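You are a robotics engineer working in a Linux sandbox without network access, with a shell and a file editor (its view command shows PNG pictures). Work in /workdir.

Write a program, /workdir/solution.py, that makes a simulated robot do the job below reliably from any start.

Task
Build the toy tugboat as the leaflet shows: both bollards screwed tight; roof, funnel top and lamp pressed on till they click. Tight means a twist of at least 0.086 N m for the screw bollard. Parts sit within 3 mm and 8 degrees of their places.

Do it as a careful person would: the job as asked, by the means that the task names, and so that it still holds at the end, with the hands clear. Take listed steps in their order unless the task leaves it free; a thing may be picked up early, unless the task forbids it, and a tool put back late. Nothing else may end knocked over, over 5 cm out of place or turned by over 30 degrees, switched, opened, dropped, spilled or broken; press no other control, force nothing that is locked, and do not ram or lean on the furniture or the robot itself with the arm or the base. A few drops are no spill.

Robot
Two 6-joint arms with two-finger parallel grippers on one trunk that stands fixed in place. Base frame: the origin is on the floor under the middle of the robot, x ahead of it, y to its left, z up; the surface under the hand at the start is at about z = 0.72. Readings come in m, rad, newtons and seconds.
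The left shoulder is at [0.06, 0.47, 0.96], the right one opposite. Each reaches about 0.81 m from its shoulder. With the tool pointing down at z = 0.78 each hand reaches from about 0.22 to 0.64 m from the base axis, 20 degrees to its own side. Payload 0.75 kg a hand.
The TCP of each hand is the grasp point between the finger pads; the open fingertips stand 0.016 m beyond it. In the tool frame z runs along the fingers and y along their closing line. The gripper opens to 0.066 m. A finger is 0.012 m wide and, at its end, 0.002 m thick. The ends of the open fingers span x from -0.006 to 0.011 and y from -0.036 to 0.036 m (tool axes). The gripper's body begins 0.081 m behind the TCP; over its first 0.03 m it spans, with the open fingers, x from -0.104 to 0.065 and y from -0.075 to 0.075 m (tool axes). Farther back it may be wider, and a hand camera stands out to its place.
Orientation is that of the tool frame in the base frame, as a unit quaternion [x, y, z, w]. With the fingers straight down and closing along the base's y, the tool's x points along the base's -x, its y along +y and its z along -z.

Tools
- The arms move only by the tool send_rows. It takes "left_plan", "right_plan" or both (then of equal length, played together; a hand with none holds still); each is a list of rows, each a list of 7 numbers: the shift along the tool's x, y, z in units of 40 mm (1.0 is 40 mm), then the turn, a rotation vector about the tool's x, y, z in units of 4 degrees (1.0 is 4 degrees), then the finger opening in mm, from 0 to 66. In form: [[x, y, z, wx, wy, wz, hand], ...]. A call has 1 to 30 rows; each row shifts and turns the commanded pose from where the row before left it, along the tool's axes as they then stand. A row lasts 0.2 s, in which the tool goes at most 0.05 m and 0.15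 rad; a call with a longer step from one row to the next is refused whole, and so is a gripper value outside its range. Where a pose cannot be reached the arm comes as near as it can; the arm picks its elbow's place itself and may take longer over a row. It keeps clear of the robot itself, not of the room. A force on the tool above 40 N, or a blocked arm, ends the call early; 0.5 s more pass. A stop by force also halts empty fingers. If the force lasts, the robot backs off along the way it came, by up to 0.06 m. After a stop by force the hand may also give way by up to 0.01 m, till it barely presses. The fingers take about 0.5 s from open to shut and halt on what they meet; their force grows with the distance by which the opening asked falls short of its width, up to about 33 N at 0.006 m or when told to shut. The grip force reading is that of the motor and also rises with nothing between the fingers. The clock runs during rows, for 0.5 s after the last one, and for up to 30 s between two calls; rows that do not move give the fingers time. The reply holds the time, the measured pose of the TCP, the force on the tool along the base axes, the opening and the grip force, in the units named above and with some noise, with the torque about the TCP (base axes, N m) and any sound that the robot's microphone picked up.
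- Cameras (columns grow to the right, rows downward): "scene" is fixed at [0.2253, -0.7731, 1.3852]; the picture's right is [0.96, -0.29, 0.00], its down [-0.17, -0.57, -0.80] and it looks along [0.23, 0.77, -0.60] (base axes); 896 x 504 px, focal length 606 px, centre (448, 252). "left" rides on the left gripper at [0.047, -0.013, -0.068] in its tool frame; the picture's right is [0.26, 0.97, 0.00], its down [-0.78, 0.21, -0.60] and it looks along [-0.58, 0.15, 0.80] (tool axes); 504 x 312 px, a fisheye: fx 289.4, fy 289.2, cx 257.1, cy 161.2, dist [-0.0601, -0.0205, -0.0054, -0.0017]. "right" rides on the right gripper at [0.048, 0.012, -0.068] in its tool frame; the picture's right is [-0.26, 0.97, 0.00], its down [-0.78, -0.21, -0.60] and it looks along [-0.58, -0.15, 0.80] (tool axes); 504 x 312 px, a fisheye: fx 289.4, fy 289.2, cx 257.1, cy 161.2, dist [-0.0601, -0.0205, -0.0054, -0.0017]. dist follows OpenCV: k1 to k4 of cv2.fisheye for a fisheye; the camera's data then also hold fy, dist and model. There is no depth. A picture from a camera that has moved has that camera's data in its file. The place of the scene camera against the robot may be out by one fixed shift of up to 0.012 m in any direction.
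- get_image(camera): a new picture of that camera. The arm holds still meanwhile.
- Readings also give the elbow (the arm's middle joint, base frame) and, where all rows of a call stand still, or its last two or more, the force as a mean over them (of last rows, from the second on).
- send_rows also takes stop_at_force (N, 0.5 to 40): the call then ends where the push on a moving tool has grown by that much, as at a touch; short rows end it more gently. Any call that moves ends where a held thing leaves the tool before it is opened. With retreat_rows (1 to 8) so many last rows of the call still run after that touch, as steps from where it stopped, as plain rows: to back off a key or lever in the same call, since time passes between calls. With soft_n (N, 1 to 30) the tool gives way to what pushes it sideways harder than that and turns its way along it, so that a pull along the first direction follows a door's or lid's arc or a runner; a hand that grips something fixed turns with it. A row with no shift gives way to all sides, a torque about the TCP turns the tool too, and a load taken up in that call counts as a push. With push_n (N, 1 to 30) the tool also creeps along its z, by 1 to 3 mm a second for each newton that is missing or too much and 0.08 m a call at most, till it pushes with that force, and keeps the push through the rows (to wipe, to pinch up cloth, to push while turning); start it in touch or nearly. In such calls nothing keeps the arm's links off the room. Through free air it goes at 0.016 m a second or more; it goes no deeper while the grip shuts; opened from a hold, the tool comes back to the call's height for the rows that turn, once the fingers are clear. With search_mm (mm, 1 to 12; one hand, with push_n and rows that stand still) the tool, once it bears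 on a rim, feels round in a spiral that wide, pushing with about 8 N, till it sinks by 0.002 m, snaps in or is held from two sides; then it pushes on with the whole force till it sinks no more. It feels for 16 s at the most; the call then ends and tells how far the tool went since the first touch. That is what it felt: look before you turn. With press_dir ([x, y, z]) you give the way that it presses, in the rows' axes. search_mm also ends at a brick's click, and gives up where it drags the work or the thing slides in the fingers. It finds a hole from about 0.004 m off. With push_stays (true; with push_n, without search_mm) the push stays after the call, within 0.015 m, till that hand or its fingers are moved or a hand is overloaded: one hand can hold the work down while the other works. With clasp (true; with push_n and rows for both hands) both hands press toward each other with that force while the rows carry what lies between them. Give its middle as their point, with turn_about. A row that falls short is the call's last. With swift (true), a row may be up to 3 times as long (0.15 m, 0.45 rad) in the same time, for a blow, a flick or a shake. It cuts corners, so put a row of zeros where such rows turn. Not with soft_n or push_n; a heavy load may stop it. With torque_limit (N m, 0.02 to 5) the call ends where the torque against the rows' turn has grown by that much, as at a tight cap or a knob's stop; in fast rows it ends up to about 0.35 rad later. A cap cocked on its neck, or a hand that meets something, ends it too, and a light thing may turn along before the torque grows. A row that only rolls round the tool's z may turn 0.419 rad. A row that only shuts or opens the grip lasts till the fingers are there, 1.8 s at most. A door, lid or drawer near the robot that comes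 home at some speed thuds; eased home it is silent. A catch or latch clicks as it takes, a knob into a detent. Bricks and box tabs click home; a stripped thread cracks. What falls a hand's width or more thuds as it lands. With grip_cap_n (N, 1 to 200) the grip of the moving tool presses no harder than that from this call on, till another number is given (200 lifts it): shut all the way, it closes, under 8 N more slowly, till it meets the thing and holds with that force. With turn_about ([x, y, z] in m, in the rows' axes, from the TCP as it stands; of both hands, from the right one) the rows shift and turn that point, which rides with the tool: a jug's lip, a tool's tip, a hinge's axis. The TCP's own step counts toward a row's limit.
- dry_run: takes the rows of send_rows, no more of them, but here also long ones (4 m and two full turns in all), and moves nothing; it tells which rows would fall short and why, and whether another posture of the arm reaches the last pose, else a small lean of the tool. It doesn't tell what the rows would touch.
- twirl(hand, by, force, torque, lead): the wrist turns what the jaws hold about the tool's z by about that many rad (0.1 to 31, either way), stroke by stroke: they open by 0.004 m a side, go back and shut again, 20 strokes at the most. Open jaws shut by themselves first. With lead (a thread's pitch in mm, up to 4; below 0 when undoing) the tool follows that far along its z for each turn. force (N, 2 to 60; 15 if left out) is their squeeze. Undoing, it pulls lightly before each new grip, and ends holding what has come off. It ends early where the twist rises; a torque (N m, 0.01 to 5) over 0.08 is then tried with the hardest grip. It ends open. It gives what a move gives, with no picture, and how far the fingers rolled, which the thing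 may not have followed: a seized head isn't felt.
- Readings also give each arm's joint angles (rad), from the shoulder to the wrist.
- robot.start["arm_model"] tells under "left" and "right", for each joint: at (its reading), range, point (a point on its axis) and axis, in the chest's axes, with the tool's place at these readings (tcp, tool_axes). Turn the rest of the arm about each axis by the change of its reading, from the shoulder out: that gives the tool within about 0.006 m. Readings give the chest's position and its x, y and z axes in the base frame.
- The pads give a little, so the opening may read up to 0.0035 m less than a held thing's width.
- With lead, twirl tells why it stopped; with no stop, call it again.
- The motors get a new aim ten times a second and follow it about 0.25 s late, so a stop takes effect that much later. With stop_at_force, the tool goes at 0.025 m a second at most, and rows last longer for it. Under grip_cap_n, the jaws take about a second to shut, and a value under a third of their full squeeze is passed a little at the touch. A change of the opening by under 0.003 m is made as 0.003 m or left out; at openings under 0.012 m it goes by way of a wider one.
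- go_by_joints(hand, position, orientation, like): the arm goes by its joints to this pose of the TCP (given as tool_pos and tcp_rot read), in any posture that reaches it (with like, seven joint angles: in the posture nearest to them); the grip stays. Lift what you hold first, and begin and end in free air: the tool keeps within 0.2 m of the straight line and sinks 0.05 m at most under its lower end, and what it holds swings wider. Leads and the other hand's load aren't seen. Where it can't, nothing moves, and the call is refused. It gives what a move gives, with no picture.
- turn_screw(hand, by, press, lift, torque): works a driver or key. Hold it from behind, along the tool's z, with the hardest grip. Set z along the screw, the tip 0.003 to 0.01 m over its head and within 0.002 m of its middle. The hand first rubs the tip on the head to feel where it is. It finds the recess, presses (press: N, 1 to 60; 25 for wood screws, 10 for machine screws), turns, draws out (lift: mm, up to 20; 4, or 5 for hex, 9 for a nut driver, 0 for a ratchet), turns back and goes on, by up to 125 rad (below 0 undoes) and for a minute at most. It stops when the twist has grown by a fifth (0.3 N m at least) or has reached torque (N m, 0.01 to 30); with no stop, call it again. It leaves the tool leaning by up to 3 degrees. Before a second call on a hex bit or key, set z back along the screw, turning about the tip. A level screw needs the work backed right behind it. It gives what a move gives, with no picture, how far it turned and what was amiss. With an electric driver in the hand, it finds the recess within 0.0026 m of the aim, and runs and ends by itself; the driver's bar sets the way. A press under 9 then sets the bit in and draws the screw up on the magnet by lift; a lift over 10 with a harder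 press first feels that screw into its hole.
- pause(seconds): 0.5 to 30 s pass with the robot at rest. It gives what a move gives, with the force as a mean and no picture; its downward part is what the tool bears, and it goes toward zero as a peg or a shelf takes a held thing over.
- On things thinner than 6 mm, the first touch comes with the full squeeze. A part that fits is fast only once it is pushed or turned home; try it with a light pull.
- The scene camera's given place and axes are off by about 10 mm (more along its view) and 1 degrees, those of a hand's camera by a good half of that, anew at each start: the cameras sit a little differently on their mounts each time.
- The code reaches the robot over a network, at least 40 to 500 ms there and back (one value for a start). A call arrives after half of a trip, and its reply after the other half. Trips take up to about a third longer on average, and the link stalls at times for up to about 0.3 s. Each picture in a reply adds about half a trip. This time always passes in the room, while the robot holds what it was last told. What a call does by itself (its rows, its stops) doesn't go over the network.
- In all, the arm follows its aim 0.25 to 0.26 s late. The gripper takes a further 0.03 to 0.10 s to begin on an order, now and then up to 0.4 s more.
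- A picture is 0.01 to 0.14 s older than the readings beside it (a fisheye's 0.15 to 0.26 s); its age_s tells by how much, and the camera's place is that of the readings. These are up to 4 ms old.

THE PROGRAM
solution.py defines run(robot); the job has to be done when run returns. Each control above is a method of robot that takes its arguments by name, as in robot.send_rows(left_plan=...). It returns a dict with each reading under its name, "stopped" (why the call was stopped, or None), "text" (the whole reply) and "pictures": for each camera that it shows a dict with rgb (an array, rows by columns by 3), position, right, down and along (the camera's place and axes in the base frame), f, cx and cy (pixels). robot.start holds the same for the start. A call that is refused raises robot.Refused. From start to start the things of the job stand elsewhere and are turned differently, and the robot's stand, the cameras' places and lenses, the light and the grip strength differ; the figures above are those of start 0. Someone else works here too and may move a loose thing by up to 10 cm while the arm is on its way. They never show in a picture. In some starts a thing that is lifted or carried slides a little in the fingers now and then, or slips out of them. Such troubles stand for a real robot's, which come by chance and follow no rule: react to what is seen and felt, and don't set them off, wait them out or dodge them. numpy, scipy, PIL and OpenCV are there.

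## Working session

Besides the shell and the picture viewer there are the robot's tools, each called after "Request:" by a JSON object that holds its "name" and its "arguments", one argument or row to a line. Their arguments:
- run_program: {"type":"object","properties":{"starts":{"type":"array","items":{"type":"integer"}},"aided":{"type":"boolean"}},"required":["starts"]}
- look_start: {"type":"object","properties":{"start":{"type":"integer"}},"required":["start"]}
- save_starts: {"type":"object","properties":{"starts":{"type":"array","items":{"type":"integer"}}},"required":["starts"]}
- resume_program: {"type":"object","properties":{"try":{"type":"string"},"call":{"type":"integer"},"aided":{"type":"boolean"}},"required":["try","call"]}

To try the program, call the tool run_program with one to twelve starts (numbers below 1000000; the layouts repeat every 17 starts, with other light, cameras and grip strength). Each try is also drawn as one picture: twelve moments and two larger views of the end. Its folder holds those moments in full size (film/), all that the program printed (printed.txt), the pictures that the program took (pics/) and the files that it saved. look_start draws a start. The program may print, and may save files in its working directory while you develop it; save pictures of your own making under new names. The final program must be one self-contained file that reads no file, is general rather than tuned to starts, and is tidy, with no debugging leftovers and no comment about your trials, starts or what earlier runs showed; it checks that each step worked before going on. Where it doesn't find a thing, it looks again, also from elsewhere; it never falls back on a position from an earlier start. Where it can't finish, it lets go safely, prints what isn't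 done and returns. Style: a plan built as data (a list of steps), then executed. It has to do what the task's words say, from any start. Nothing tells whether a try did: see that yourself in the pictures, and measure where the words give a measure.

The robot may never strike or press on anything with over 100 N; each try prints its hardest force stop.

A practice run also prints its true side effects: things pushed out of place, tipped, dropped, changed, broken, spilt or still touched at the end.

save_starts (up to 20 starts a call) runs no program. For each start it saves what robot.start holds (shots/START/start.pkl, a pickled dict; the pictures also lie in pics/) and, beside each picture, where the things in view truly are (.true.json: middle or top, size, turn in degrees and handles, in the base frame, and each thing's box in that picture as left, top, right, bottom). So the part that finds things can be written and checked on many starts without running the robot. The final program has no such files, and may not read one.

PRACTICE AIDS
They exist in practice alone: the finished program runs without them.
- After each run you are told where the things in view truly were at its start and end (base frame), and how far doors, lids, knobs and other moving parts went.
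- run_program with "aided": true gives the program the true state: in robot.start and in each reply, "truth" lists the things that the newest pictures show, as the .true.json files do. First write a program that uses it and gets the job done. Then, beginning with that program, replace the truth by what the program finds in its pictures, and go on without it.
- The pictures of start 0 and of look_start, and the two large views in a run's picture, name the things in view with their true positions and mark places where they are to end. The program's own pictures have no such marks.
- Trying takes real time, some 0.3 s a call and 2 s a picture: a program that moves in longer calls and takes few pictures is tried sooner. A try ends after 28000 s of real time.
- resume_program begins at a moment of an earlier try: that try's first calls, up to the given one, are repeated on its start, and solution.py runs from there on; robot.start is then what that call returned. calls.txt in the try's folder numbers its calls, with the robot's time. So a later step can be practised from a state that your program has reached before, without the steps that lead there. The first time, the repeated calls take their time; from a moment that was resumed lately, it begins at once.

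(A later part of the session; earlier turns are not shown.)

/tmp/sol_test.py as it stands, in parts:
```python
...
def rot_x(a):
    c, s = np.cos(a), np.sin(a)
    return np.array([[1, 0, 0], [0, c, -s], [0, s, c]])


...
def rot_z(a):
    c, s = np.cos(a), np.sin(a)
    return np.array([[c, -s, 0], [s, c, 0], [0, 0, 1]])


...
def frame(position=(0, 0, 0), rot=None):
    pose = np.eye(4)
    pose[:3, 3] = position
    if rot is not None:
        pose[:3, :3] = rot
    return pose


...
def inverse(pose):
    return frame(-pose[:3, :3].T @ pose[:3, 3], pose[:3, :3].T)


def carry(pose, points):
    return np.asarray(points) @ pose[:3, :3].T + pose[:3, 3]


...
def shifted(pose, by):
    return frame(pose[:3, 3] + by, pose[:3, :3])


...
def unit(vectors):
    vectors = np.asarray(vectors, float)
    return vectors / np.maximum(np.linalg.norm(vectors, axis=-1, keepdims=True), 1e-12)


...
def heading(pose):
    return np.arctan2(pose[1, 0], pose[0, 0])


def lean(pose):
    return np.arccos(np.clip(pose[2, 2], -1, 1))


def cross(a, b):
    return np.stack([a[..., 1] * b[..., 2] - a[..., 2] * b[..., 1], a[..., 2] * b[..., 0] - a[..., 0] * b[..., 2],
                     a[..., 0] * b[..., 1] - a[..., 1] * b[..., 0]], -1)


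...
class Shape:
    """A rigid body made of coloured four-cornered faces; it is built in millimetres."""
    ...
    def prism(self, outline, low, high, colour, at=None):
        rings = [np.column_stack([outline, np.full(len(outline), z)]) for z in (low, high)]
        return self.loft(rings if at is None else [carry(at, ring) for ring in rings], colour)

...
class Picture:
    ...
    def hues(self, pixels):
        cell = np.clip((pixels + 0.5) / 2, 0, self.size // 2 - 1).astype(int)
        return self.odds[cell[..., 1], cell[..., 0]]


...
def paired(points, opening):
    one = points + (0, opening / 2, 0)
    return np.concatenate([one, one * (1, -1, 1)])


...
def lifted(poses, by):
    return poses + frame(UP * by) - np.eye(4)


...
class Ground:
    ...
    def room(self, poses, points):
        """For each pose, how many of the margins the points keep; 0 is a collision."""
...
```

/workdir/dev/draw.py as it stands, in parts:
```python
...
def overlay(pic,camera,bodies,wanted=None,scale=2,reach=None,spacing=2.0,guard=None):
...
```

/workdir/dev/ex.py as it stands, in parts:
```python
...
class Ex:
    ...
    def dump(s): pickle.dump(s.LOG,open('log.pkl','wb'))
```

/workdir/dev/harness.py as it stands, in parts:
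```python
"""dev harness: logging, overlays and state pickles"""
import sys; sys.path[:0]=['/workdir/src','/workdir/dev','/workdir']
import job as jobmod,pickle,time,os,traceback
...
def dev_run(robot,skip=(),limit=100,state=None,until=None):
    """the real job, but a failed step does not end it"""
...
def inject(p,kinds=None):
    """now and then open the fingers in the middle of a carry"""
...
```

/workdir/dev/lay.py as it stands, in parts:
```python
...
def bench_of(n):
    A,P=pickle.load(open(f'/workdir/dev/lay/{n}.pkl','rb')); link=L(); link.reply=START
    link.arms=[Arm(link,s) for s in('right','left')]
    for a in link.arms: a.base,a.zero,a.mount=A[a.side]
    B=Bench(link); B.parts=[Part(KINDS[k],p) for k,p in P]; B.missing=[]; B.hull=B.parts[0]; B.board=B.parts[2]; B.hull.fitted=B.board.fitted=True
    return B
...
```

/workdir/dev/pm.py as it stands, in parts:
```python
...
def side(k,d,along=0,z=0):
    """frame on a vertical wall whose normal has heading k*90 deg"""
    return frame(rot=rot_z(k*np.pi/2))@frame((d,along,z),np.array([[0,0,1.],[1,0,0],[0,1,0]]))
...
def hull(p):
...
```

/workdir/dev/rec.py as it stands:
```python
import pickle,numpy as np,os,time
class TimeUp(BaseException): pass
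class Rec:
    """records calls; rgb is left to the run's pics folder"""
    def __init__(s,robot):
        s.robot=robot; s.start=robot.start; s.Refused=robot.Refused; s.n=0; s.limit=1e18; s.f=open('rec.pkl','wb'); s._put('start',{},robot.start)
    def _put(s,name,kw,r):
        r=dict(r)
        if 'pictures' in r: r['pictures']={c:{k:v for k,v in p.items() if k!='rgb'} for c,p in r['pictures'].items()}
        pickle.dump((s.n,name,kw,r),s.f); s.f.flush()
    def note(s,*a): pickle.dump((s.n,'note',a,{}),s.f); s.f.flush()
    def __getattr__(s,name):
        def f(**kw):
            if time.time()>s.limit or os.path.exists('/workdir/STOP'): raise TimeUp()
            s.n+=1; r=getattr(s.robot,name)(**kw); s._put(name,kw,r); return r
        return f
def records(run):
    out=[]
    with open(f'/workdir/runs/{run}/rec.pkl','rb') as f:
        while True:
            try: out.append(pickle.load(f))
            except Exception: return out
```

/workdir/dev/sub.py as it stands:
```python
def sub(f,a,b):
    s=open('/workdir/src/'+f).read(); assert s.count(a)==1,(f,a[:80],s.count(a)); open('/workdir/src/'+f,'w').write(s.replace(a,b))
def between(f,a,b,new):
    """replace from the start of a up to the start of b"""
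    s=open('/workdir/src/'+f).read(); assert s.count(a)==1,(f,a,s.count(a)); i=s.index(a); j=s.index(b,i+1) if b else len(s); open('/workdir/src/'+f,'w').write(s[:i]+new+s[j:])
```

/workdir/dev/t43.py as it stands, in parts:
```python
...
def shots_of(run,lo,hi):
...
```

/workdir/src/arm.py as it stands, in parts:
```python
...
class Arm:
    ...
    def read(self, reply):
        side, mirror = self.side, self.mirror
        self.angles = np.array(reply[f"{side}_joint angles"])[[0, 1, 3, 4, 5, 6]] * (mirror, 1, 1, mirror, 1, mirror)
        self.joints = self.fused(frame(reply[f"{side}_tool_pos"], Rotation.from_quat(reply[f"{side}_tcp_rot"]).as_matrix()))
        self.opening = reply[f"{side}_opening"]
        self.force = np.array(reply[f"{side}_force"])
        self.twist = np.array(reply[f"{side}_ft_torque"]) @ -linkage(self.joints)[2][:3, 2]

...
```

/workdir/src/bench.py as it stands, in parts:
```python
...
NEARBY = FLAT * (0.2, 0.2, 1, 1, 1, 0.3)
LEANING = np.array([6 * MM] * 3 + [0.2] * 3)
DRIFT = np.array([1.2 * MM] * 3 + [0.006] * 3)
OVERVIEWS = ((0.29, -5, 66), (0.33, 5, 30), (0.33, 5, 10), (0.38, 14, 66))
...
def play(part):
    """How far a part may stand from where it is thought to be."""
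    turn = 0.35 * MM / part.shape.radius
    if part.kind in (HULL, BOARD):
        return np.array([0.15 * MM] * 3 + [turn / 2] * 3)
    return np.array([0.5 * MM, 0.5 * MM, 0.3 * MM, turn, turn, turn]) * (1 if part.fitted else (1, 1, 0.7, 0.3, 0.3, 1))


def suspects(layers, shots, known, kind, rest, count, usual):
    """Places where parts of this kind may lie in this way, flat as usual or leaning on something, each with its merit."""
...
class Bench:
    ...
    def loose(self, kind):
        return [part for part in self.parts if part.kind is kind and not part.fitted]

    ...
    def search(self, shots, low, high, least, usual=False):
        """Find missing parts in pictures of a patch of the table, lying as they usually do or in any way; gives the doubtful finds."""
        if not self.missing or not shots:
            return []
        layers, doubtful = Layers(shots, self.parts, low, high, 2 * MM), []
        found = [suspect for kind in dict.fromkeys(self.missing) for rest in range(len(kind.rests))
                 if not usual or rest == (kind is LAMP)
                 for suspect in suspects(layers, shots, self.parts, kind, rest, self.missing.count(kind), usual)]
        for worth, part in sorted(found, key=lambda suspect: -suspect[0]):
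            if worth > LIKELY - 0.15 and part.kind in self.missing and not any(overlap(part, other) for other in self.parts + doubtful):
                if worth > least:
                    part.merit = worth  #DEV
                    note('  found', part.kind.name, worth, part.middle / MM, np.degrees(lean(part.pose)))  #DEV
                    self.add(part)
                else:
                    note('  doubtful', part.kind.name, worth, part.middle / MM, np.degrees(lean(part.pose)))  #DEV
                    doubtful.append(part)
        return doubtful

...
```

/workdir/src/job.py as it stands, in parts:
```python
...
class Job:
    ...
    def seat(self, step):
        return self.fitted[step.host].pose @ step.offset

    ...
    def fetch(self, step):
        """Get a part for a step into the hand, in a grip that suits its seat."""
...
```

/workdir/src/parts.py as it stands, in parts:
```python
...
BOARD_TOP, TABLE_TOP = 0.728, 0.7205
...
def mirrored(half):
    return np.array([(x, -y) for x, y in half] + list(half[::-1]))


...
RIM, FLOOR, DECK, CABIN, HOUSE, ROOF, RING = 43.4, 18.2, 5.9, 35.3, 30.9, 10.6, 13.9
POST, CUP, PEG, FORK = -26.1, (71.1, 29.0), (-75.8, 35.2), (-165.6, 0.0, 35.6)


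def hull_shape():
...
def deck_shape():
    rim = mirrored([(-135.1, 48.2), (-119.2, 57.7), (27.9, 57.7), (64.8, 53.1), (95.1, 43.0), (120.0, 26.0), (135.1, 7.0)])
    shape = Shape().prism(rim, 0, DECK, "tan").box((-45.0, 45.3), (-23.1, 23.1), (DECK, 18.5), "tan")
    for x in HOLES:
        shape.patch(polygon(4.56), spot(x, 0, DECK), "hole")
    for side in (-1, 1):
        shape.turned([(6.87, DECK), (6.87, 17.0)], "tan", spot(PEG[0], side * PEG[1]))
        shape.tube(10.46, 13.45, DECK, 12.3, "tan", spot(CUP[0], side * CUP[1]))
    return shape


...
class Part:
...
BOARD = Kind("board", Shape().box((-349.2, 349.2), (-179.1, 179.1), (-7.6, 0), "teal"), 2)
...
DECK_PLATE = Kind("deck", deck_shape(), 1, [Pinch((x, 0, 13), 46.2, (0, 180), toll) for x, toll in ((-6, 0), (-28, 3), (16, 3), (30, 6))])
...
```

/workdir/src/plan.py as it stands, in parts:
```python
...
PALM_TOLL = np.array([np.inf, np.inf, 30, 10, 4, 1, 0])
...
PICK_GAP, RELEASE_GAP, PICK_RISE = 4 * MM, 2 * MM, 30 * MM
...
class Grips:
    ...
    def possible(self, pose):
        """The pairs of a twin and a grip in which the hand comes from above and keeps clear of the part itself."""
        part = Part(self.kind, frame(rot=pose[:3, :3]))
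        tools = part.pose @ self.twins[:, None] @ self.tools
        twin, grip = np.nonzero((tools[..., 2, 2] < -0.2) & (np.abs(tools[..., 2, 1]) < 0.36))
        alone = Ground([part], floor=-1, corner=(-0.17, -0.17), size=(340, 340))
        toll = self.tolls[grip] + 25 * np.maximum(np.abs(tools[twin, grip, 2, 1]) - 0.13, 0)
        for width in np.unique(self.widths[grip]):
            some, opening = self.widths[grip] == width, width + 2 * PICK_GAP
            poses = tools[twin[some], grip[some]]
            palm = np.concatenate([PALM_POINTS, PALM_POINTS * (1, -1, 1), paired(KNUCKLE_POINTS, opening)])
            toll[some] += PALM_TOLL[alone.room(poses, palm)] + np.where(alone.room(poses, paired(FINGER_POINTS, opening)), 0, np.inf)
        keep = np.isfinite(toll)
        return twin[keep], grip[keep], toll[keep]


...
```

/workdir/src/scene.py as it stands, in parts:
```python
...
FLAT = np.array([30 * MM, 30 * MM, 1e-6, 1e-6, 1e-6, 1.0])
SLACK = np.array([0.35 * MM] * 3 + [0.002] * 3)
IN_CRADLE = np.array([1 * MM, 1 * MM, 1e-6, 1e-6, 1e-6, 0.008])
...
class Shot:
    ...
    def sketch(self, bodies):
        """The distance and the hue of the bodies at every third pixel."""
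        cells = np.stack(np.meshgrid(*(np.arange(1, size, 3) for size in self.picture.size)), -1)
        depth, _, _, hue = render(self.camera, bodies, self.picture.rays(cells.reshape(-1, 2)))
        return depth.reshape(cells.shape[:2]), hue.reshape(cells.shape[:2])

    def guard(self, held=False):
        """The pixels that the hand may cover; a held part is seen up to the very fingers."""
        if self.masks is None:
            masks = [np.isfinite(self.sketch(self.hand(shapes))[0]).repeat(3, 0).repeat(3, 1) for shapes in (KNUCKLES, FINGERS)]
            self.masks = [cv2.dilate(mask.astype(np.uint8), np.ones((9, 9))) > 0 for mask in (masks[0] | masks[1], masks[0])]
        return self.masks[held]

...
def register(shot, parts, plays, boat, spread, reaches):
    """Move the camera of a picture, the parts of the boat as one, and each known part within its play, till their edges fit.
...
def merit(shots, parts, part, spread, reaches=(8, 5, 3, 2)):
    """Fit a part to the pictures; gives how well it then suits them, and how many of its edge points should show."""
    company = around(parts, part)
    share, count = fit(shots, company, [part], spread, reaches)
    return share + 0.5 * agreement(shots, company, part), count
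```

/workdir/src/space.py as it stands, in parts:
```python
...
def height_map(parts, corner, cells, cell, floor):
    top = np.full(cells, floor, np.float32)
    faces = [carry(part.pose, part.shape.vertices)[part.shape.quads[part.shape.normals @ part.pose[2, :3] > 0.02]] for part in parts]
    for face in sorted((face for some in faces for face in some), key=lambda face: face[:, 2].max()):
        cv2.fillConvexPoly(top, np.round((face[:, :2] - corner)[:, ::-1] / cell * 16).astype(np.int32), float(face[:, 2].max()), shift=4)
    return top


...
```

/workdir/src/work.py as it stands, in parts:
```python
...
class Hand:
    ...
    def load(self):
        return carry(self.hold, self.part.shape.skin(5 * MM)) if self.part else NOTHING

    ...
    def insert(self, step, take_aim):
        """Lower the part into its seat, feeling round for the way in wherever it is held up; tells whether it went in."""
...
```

```bash
cd /workdir; cp -r src src_bak_032; cat >> src/scene.py <<'EOF'


def propped_deck(shots, known, low, high):
    """The deck in the pose that best covers its colour in the pictures, whatever it leans on, with its merit."""
    sights, draw = [], np.random.default_rng(0)
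    for shot in shots:
        depth, camera = shot.sketch([(part.shape, part.pose) for part in known])[0], shot.camera
        row, column = (index[::23] for index in np.nonzero(~shot.guard()[1::3, 1::3]))
        pixels = np.column_stack([column, row]) * 3 + 1
        sights.append(np.column_stack([np.tile(camera[:3, 3], (len(row), 1)), shot.picture.rays(pixels) @ camera[:3, :3].T,
                                       depth[row, column], shot.picture.hues(pixels)[:, HUE_OF["tan"]] / 255 - 0.3]))
    eyes, rays, limit, gain = np.split(np.concatenate(sights).astype(np.float32), (3, 6, 7), axis=1)
    poses = draw.uniform((*low, BOARD_TOP, -np.pi, -0.15, -0.9), (*high, BOARD_TOP + 0.07, np.pi, 0.15, 0.9), (4000, 6))
    for stride in np.geomspace(0.02, 0.002, 16):
        turns, scores = Rotation.from_euler("ZYX", poses[:, 3:]).as_matrix().astype(np.float32), []
        for place, turn in zip(poses[:, :3].astype(np.float32), turns):
            start, way = (eyes - place) @ turn, rays @ turn
            reach = start[:, 2:] / np.maximum(-way[:, 2:], 1e-6)
            x, y = (start + way * reach).T[:2] / MM
            scores.append(gain[(np.abs(y) < np.interp(x, *DECK_RIM.T, 0, 0)) & (reach < limit + 5 * MM)[:, 0]].sum())
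        best = poses[np.argsort(scores)[::-1][:25]]
        poses = np.vstack([best, best.repeat(12, 0) + stride * draw.normal(size=(300, 6)) * (1, 1, 1, 8, 6, 14)])
    pose = frame(best[0, :3], Rotation.from_euler("ZYX", best[0, 3:]).as_matrix()) @ frame(-UP * DECK * MM)
    decks = [Part(DECK_PLATE, pose @ frame(rot=rot_z(turn))) for turn in (0, np.pi)]
    return max(((merit(shots, known, deck, LEANING, (20, 14, 10, 6, 3, 2))[0], deck) for deck in decks), key=lambda trial: trial[0])
EOF
python3 - <<'EOF'
import sys; sys.path.insert(0,'/workdir/dev')
from sub import *
sub('parts.py','''    rim = mirrored([(-135.1, 48.2), (-119.2, 57.7), (27.9, 57.7), (64.8, 53.1), (95.1, 43.0), (120.0, 26.0), (135.1, 7.0)])
    shape = Shape().prism(rim, 0, DECK, "tan")''','''    shape = Shape().prism(mirrored(DECK_RIM), 0, DECK, "tan")''')
sub('parts.py','''POST, CUP, PEG, FORK = -26.1, (71.1, 29.0), (-75.8, 35.2), (-165.6, 0.0, 35.6)
''','''POST, CUP, PEG, FORK = -26.1, (71.1, 29.0), (-75.8, 35.2), (-165.6, 0.0, 35.6)
DECK_RIM = np.array([(-135.1, 48.2), (-119.2, 57.7), (27.9, 57.7), (64.8, 53.1), (95.1, 43.0), (120.0, 26.0), (135.1, 7.0)])
''')
sub('bench.py','''LEANING = np.array([6 * MM] * 3 + [0.2] * 3)
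''','')
sub('scene.py','''SLACK = np.array''','''LEANING = np.array([6 * MM] * 3 + [0.2] * 3)
SLACK = np.array''')
EOF
cat > dev/t54.py <<'EOF'
from t43 import *
from harness import H
run='032_start4'
st=pickle.load(open(sorted(glob.glob(f'/workdir/runs/{run}/state*.pkl'))[-1],'rb'))
for lo,hi in ((406,414),(415,423),(424,434),(435,445),(446,456),(457,467),(468,478),(479,489)):
    shots,P=shots_of(run,lo,hi)
    for p,x in zip(P,st['parts']): p.fitted=x[2]
    P=[p for p in P if p.kind is not DECK_PLATE]
    first=[p.pose.copy() for p in P]
    for s in shots:
        register(s,P,{p:play(p) for p in P},[p for p in P if p.fitted and p.kind is not BOARD],DRIFT,(8,4,2))
        for p,f in zip(P,first): p.pose=f.copy()
    c=np.array([0.55,0.03]); t=time.time()
    w,d=propped_deck(shots,P,c-0.15,c+0.15)
    print(lo,len(shots),round(w,2),d.middle*1000,np.degrees(lean(d.pose)),np.degrees(heading(d.pose)),round(time.time()-t,1),flush=True)
    if lo==415: cv2.imwrite('/workdir/v/a.png',np.hstack([overlay(s.picture,s.camera,[(p.shape,p.pose) for p in P+[d]],reach=2,spacing=3.0) for s in shots]))
pickle.dump(d.pose,open('/workdir/dev/leaning.pkl','wb'))
EOF
cd dev; python3 t54.py
```

```text
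406 3 1.33 [476.69   7.75 767.87] 33.52599812650775 -89.67538910324869 1.0
415 3 1.31 [476.84   7.92 767.71] 33.54460891940751 -89.68744300354118 1.0
424 3 1.35 [476.76   8.03 767.78] 33.198965817622266 -89.76082365499248 1.0
435 3 1.33 [476.66   7.71 767.68] 33.677636158764095 -89.83048944821792 0.9
446 3 1.33 [476.7    7.86 767.89] 33.24502802460115 -89.79400489197276 1.1
457 3 1.33 [476.77   8.18 767.98] 33.40502323813709 -89.54506109082666 0.8
468 3 1.37 [476.85   7.81 767.73] 33.183997479444955 -89.82711336916373 1.0
479 3 1.35 [476.81   7.83 767.91] 33.39374013416354 -89.80840810296185 1.2
```

```bash
cd /workdir; python3 - <<'EOF'
import sys; sys.path.insert(0,'/workdir/dev')
from sub import *
sub('bench.py','''                 if not usual or rest == (kind is LAMP)
                 for suspect in suspects(layers, shots, self.parts, kind, rest, self.missing.count(kind), usual)]
''','''                 if kind is not DECK_PLATE and (not usual or rest == (kind is LAMP))
                 for suspect in suspects(layers, shots, self.parts, kind, rest, self.missing.count(kind), usual)]
        if DECK_PLATE in self.missing:
            found.append(propped_deck(shots, self.parts, low, high))
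''')
sub('plan.py','''(np.abs(tools[..., 2, 1]) < 0.36))''','''(np.abs(tools[..., 2, 1]) < self.most_roll(part)))''') if 0 else None
sub('plan.py','''        twin, grip = np.nonzero((tools[..., 2, 2] < -0.2) & (np.abs(tools[..., 2, 1]) < 0.36))
''','''        roll = np.abs(tools[..., 2, 1])
        twin, grip = np.nonzero((tools[..., 2, 2] < -0.2) & (roll < (0.36 if self.kind.repeats == ROUND else 0.75)))
''')
sub('plan.py','''25 * np.maximum(np.abs(tools[twin, grip, 2, 1]) - 0.13, 0)''','''25 * np.maximum(roll[twin, grip] - 0.13, 0)''')
EOF
cat > dev/t55.py <<'EOF'
from lay import *
class Tele:
    def __init__(s,B,out): s.B,s.out,s.part=B,out,None
    def push(s,part,k): s.out.append(f'PUSH{np.linalg.norm(k.shift)*1000:.0f}'); part.pose=shifted(part.pose,k.shift)
    def take(s,m):
        T=m.part.pose@m.tool; s.part=m.part; s.out.append(f'{m.arm.side[0]}{np.degrees(np.pi-lean(T)):.0f}w{m.width*1000:.0f}({m.toll:.0f})')
    def set_down(s,pose): s.part.pose=pose; s.part=None; s.out.append(f'>{np.degrees(lean(pose)):.0f}')
pose=pickle.load(open('leaning.pkl','rb'))
rel=inverse(bench_of(4).hull.pose)@pose; print(rel[:3,3],np.degrees(Rotation.from_matrix(rel[:3,:3]).as_euler('ZYX')))
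for n in (4,0,3,7,12,16):
  for extra in (-0.25,0,0.2):
    B=bench_of(n); out=[]; J=Job.__new__(Job); J.bench=B; J.fitted={'hull':B.hull}; J.hand=Tele(B,out)
    for s in STEPS[:2]:
        p=B.loose(s.kind)[0]; p.pose=J.seat(s); p.fitted=True; J.fitted[s.name]=p
    part=B.loose(DECK_PLATE)[0]; part.pose=B.hull.pose@rel@frame(rot=rot_x(extra)); part.pose=lifted(part.pose,BOARD_TOP-carry(part.pose,part.shape.vertices)[:,2].min()); t=time.time()
    try: J.fetch(STEPS[2])
    except Setback as e: out.append('FAIL '+str(e))
    print(n,round(np.degrees(lean(B.hull.pose@rel@frame(rot=rot_x(extra))))),out,round(time.time()-t),flush=True)
EOF
cd dev; timeout 500 python3 t55.py
```

```text
[ 0.01 -0.08  0.03] [ 0.1  -0.35 33.39]
4 19 ['FAIL there is no way to grip the deck'] 4
4 33 ['FAIL there is no way to grip the deck'] 1
4 45 ['FAIL there is no way to grip the deck'] 1
0 19 ['FAIL there is no way to grip the deck'] 4
0 33 ['FAIL there is no way to grip the deck'] 1
0 45 ['FAIL there is no way to grip the deck'] 1
3 19 ['FAIL there is no way to grip the deck'] 4
3 33 ['FAIL there is no way to grip the deck'] 1
3 45 ['FAIL there is no way to grip the deck'] 1
7 19 ['FAIL there is no way to grip the deck'] 4
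7 33 ['FAIL there is no way to grip the deck'] 1
7 45 ['FAIL there is no way to grip the deck'] 1
12 19 ['FAIL there is no way to grip the deck'] 4
12 33 ['FAIL there is no way to grip the deck'] 1
12 45 ['FAIL there is no way to grip the deck'] 1
16 19 ['FAIL there is no way to grip the deck'] 4
16 33 ['FAIL there is no way to grip the deck'] 1
16 45 ['FAIL there is no way to grip the deck'] 1
```

```bash
cd /workdir; python3 - <<'EOF'
import sys; sys.path.insert(0,'/workdir/dev')
from sub import *
between('space.py','def height_map','class Ground','''def height_map(parts, corner, cells, cell, floor):
    """The height of the parts over a grid; a small or steep face counts as high as its highest corner."""
    top = np.full(cells, floor, np.float32)
    faces = [carry(part.pose, part.shape.vertices)[part.shape.quads[part.shape.normals @ part.pose[2, :3] > 0.02]] for part in parts]
    for face in sorted((face for some in faces for face in some), key=lambda face: face[:, 2].max()):
        outline, size = np.round((face[:, :2] - corner)[:, ::-1] / cell * 16).astype(np.int32), np.ptp(face, axis=0)
        normal = unit(cross(face[2] - face[0], face[3] - face[1])) if size[2] > 2 * MM and size @ size > 0.07 ** 2 else 0 * UP
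        if normal[2] < 0.3:
            cv2.fillConvexPoly(top, outline, float(face[:, 2].max()), shift=4)
        else:
            under = np.nonzero(cv2.fillConvexPoly(np.zeros(cells, np.uint8), outline, 1, shift=4))
            top[under] = np.maximum(top[under], (face[0] @ normal - (corner + np.transpose(under) * cell) @ normal[:2]) / normal[2])
    return top


''')
EOF
cd dev; timeout 570 python3 t55.py
```

```text
[ 0.01 -0.08  0.03] [ 0.1  -0.35 33.39]
4 19 ['PUSH35', 'l19w46(15)', '>0', 'l35w46(2)'] 19
4 33 ['FAIL there is no way to grip the deck'] 1
4 45 ['FAIL there is no way to grip the deck'] 1
0 19 ['PUSH35', 'r19w46(14)', '>0', 'r30w46(1)'] 17
0 33 ['FAIL there is no way to grip the deck'] 1
0 45 ['FAIL there is no way to grip the deck'] 1
3 19 ['PUSH35', 'l24w46(7)'] 16
3 33 ['FAIL there is no way to grip the deck'] 1
3 45 ['FAIL there is no way to grip the deck'] 1
7 19 ['PUSH40', 'r19w46(5)'] 22
7 33 ['FAIL there is no way to grip the deck'] 1
7 45 ['FAIL there is no way to grip the deck'] 1
12 19 ['PUSH35', 'r20w46(21)', '>0', 'r35w46(9)'] 19
12 33 ['FAIL there is no way to grip the deck'] 1
12 45 ['FAIL there is no way to grip the deck'] 1
16 19 ['PUSH35', 'l24w46(8)'] 20
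16 33 ['FAIL there is no way to grip the deck'] 1
16 45 ['FAIL there is no way to grip the deck'] 2
```

```bash
cd /workdir; python3 - <<'EOF'
import sys; sys.path.insert(0,'/workdir/dev')
from sub import *
sub('plan.py','''            some, opening = self.widths[grip] == width, width + 2 * PICK_GAP
            poses = tools[twin[some], grip[some]]
''','''            some = self.widths[grip] == width
            poses = tools[twin[some], grip[some]]
            opening = width + 2 * PICK_GAP * (2 if np.abs(poses[:, 2, 1]).min() > 0.25 else 1)
''')
s=open('dev/t55.py').read()
s=s.replace("for extra in (-0.25,0,0.2):","for th,side,yaw in ((24,-1,0),(33,-1,0.1),(45,-1,0),(30,1,0)):")
s=s.replace("part.pose=B.hull.pose@rel@frame(rot=rot_x(extra)); part.pose=lifted(part.pose,BOARD_TOP-carry(part.pose,part.shape.vertices)[:,2].min())","a=np.radians(th); part.pose=B.hull.pose@frame((0,side*(0.0583+0.0434/np.tan(a)+abs(yaw)*0.1),0),rot_z(yaw)@rot_x(-side*a))@frame((0,-side*0.0577,0))")
s=s.replace("round(np.degrees(lean(B.hull.pose@rel@frame(rot=rot_x(extra)))))","th,side")
open('dev/t55.py','w').write(s)
EOF
cd dev; timeout 570 python3 t55.py
```

```text
[ 0.01 -0.08  0.03] [ 0.1  -0.35 33.39]
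4 24 -1 ['l50w46(16)'] 0
4 33 -1 ['l33w46(21)', '>0', 'l35w46(2)'] 5
4 45 -1 ['FAIL there is no way to grip the deck'] 1
4 30 1 ['FAIL there is no way to grip the deck'] 1
0 24 -1 ['r31w46(14)'] 0
0 33 -1 ['r33w46(20)', '>0', 'r30w46(1)'] 4
0 45 -1 ['FAIL there is no way to grip the deck'] 2
0 30 1 ['FAIL there is no way to grip the deck'] 1
3 24 -1 ['l28w46(10)'] 0
3 33 -1 ['l36w46(13)'] 4
3 45 -1 ['FAIL there is no way to grip the deck'] 1
3 30 1 ['FAIL there is no way to grip the deck'] 1
7 24 -1 ['r24w46(7)'] 0
7 33 -1 ['r33w46(11)'] 5
7 45 -1 ['FAIL there is no way to grip the deck'] 1
7 30 1 ['PUSH40', 'PUSH40', 'PUSH40', 'r33w46(10)'] 66
12 24 -1 ['r46w46(18)'] 0
12 33 -1 ['l33w46(27)', '>0', 'r35w46(9)'] 3
12 45 -1 ['FAIL there is no way to grip the deck'] 1
12 30 1 ['FAIL there is no way to grip the deck'] 1
16 24 -1 ['l31w46(10)'] 0
16 33 -1 ['l38w46(14)'] 6
16 45 -1 ['FAIL there is no way to grip the deck'] 2
16 30 1 ['FAIL there is no way to grip the deck'] 1
```

```bash
cd /workdir; python3 - <<'EOF'
import sys; sys.path.insert(0,'/workdir/dev')
from sub import *
between('plan.py','''        for width in np.unique(self.widths[grip]):''','''        keep = np.isfinite(toll)''','''        for width in np.unique(self.widths[grip]):
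            some = self.widths[grip] == width
            poses = tools[twin[some], grip[some]]
            gap, grazing = (2 * PICK_GAP, 30) if np.abs(poses[:, 2, 1]).min() > 0.25 else (PICK_GAP, np.inf)
            palm = np.concatenate([PALM_POINTS, PALM_POINTS * (1, -1, 1), paired(KNUCKLE_POINTS, width + 2 * gap)])
            toll[some] += PALM_TOLL[alone.room(poses, palm)] + np.where(alone.room(poses, paired(FINGER_POINTS, width + 2 * gap)), 0, grazing)
''')
EOF
cd dev; sed -i 's/for n in (4,0,3,7,12,16)/for n in (4,3,12)/' t55.py; timeout 570 python3 t55.py; timeout 300 python3 t24.py 2>&1 | tail -20 | cut -c1-250
```

```text
[ 0.01 -0.08  0.03] [ 0.1  -0.35 33.39]
4 24 -1 ['l50w46(16)'] 0
4 33 -1 ['l33w46(21)', '>0', 'l35w46(2)'] 5
4 45 -1 ['l45w46(55)', '>0', 'l35w46(2)'] 5
4 30 1 ['FAIL there is no way to grip the deck'] 1
3 24 -1 ['l28w46(10)'] 0
3 33 -1 ['l36w46(13)'] 4
3 45 -1 ['l47w46(48)'] 5
3 30 1 ['FAIL there is no way to grip the deck'] 1
12 24 -1 ['r46w46(18)'] 0
12 33 -1 ['l33w46(27)', '>0', 'r35w46(9)'] 3
12 45 -1 ['r45w46(62)', '>0', 'r35w46(9)'] 3
12 30 1 ['FAIL there is no way to grip the deck'] 1
0 [ 0.56 -0.08] 19 |5s|; ballast weight:l15(10)>; bollard:l0(8)>; barrel:l-0(7)>; cabin:r-25(12)>
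1 [0.51 0.02] 20 |5s|; cabin:r0(8)>; pennant:r15(12)>
2 [0.46 0.07] 16 |5s|; pennant:r-40(12)
3 [0.51 0.02] 18 |5s|; pennant:r0(10)>
4 [0.56 0.02] 15 |5s|; ballast weight:l-40(5); bollard:l45(5); cabin:r40(8)*
5 [ 0.46 -0.13] 33 PUSH ballast weight r44 y-33 toll 2.1 off 19 [-7. 39.]; |21s|; ballast weight:l40(12)>; bollard:l0(8)>
6 [0.51 0.07] 116 PUSH red funnel ring l32 y-19 toll 5.3 off 17 [ 0. 40.]; PUSH red funnel ring l26 y-33 toll 3.1 off 17 [ 0. 40.]; red funnel ring:l15(11)>; PUSH funnel top r33 y-19 toll 5.8 off 3 [ -4. -22.]; PUSH funnel top r30 y-19 toll 3.9 off 2
7 [ 0.46 -0.13] 17 |5s|; ballast weight:l-0(8)>; bollard:l-5(8)>; barrel:l10(7)>
8 [ 0.5  -0.07] 15 |4s|; ballast weight:l-0(8)>; bollard:r40(6); barrel:r50(6); lamp:r-0(10)>
9 [0.51 0.02] 13 |4s|; cabin:r35(7)*
10 [ 0.51 -0.03] 16 |5s|; ballast weight:l45(8); bollard:l0(8)>
```

```bash
cd /workdir; cat > solution.py <<'EOF'
import sys; sys.path[:0]=['/workdir/dev']
from harness import *
def run(robot):
    inject({'*':0.04,'deck':0.6})
    dev_run(robot,limit=130)
EOF
python3 -c "import solution"
```

```text
(no output)
```

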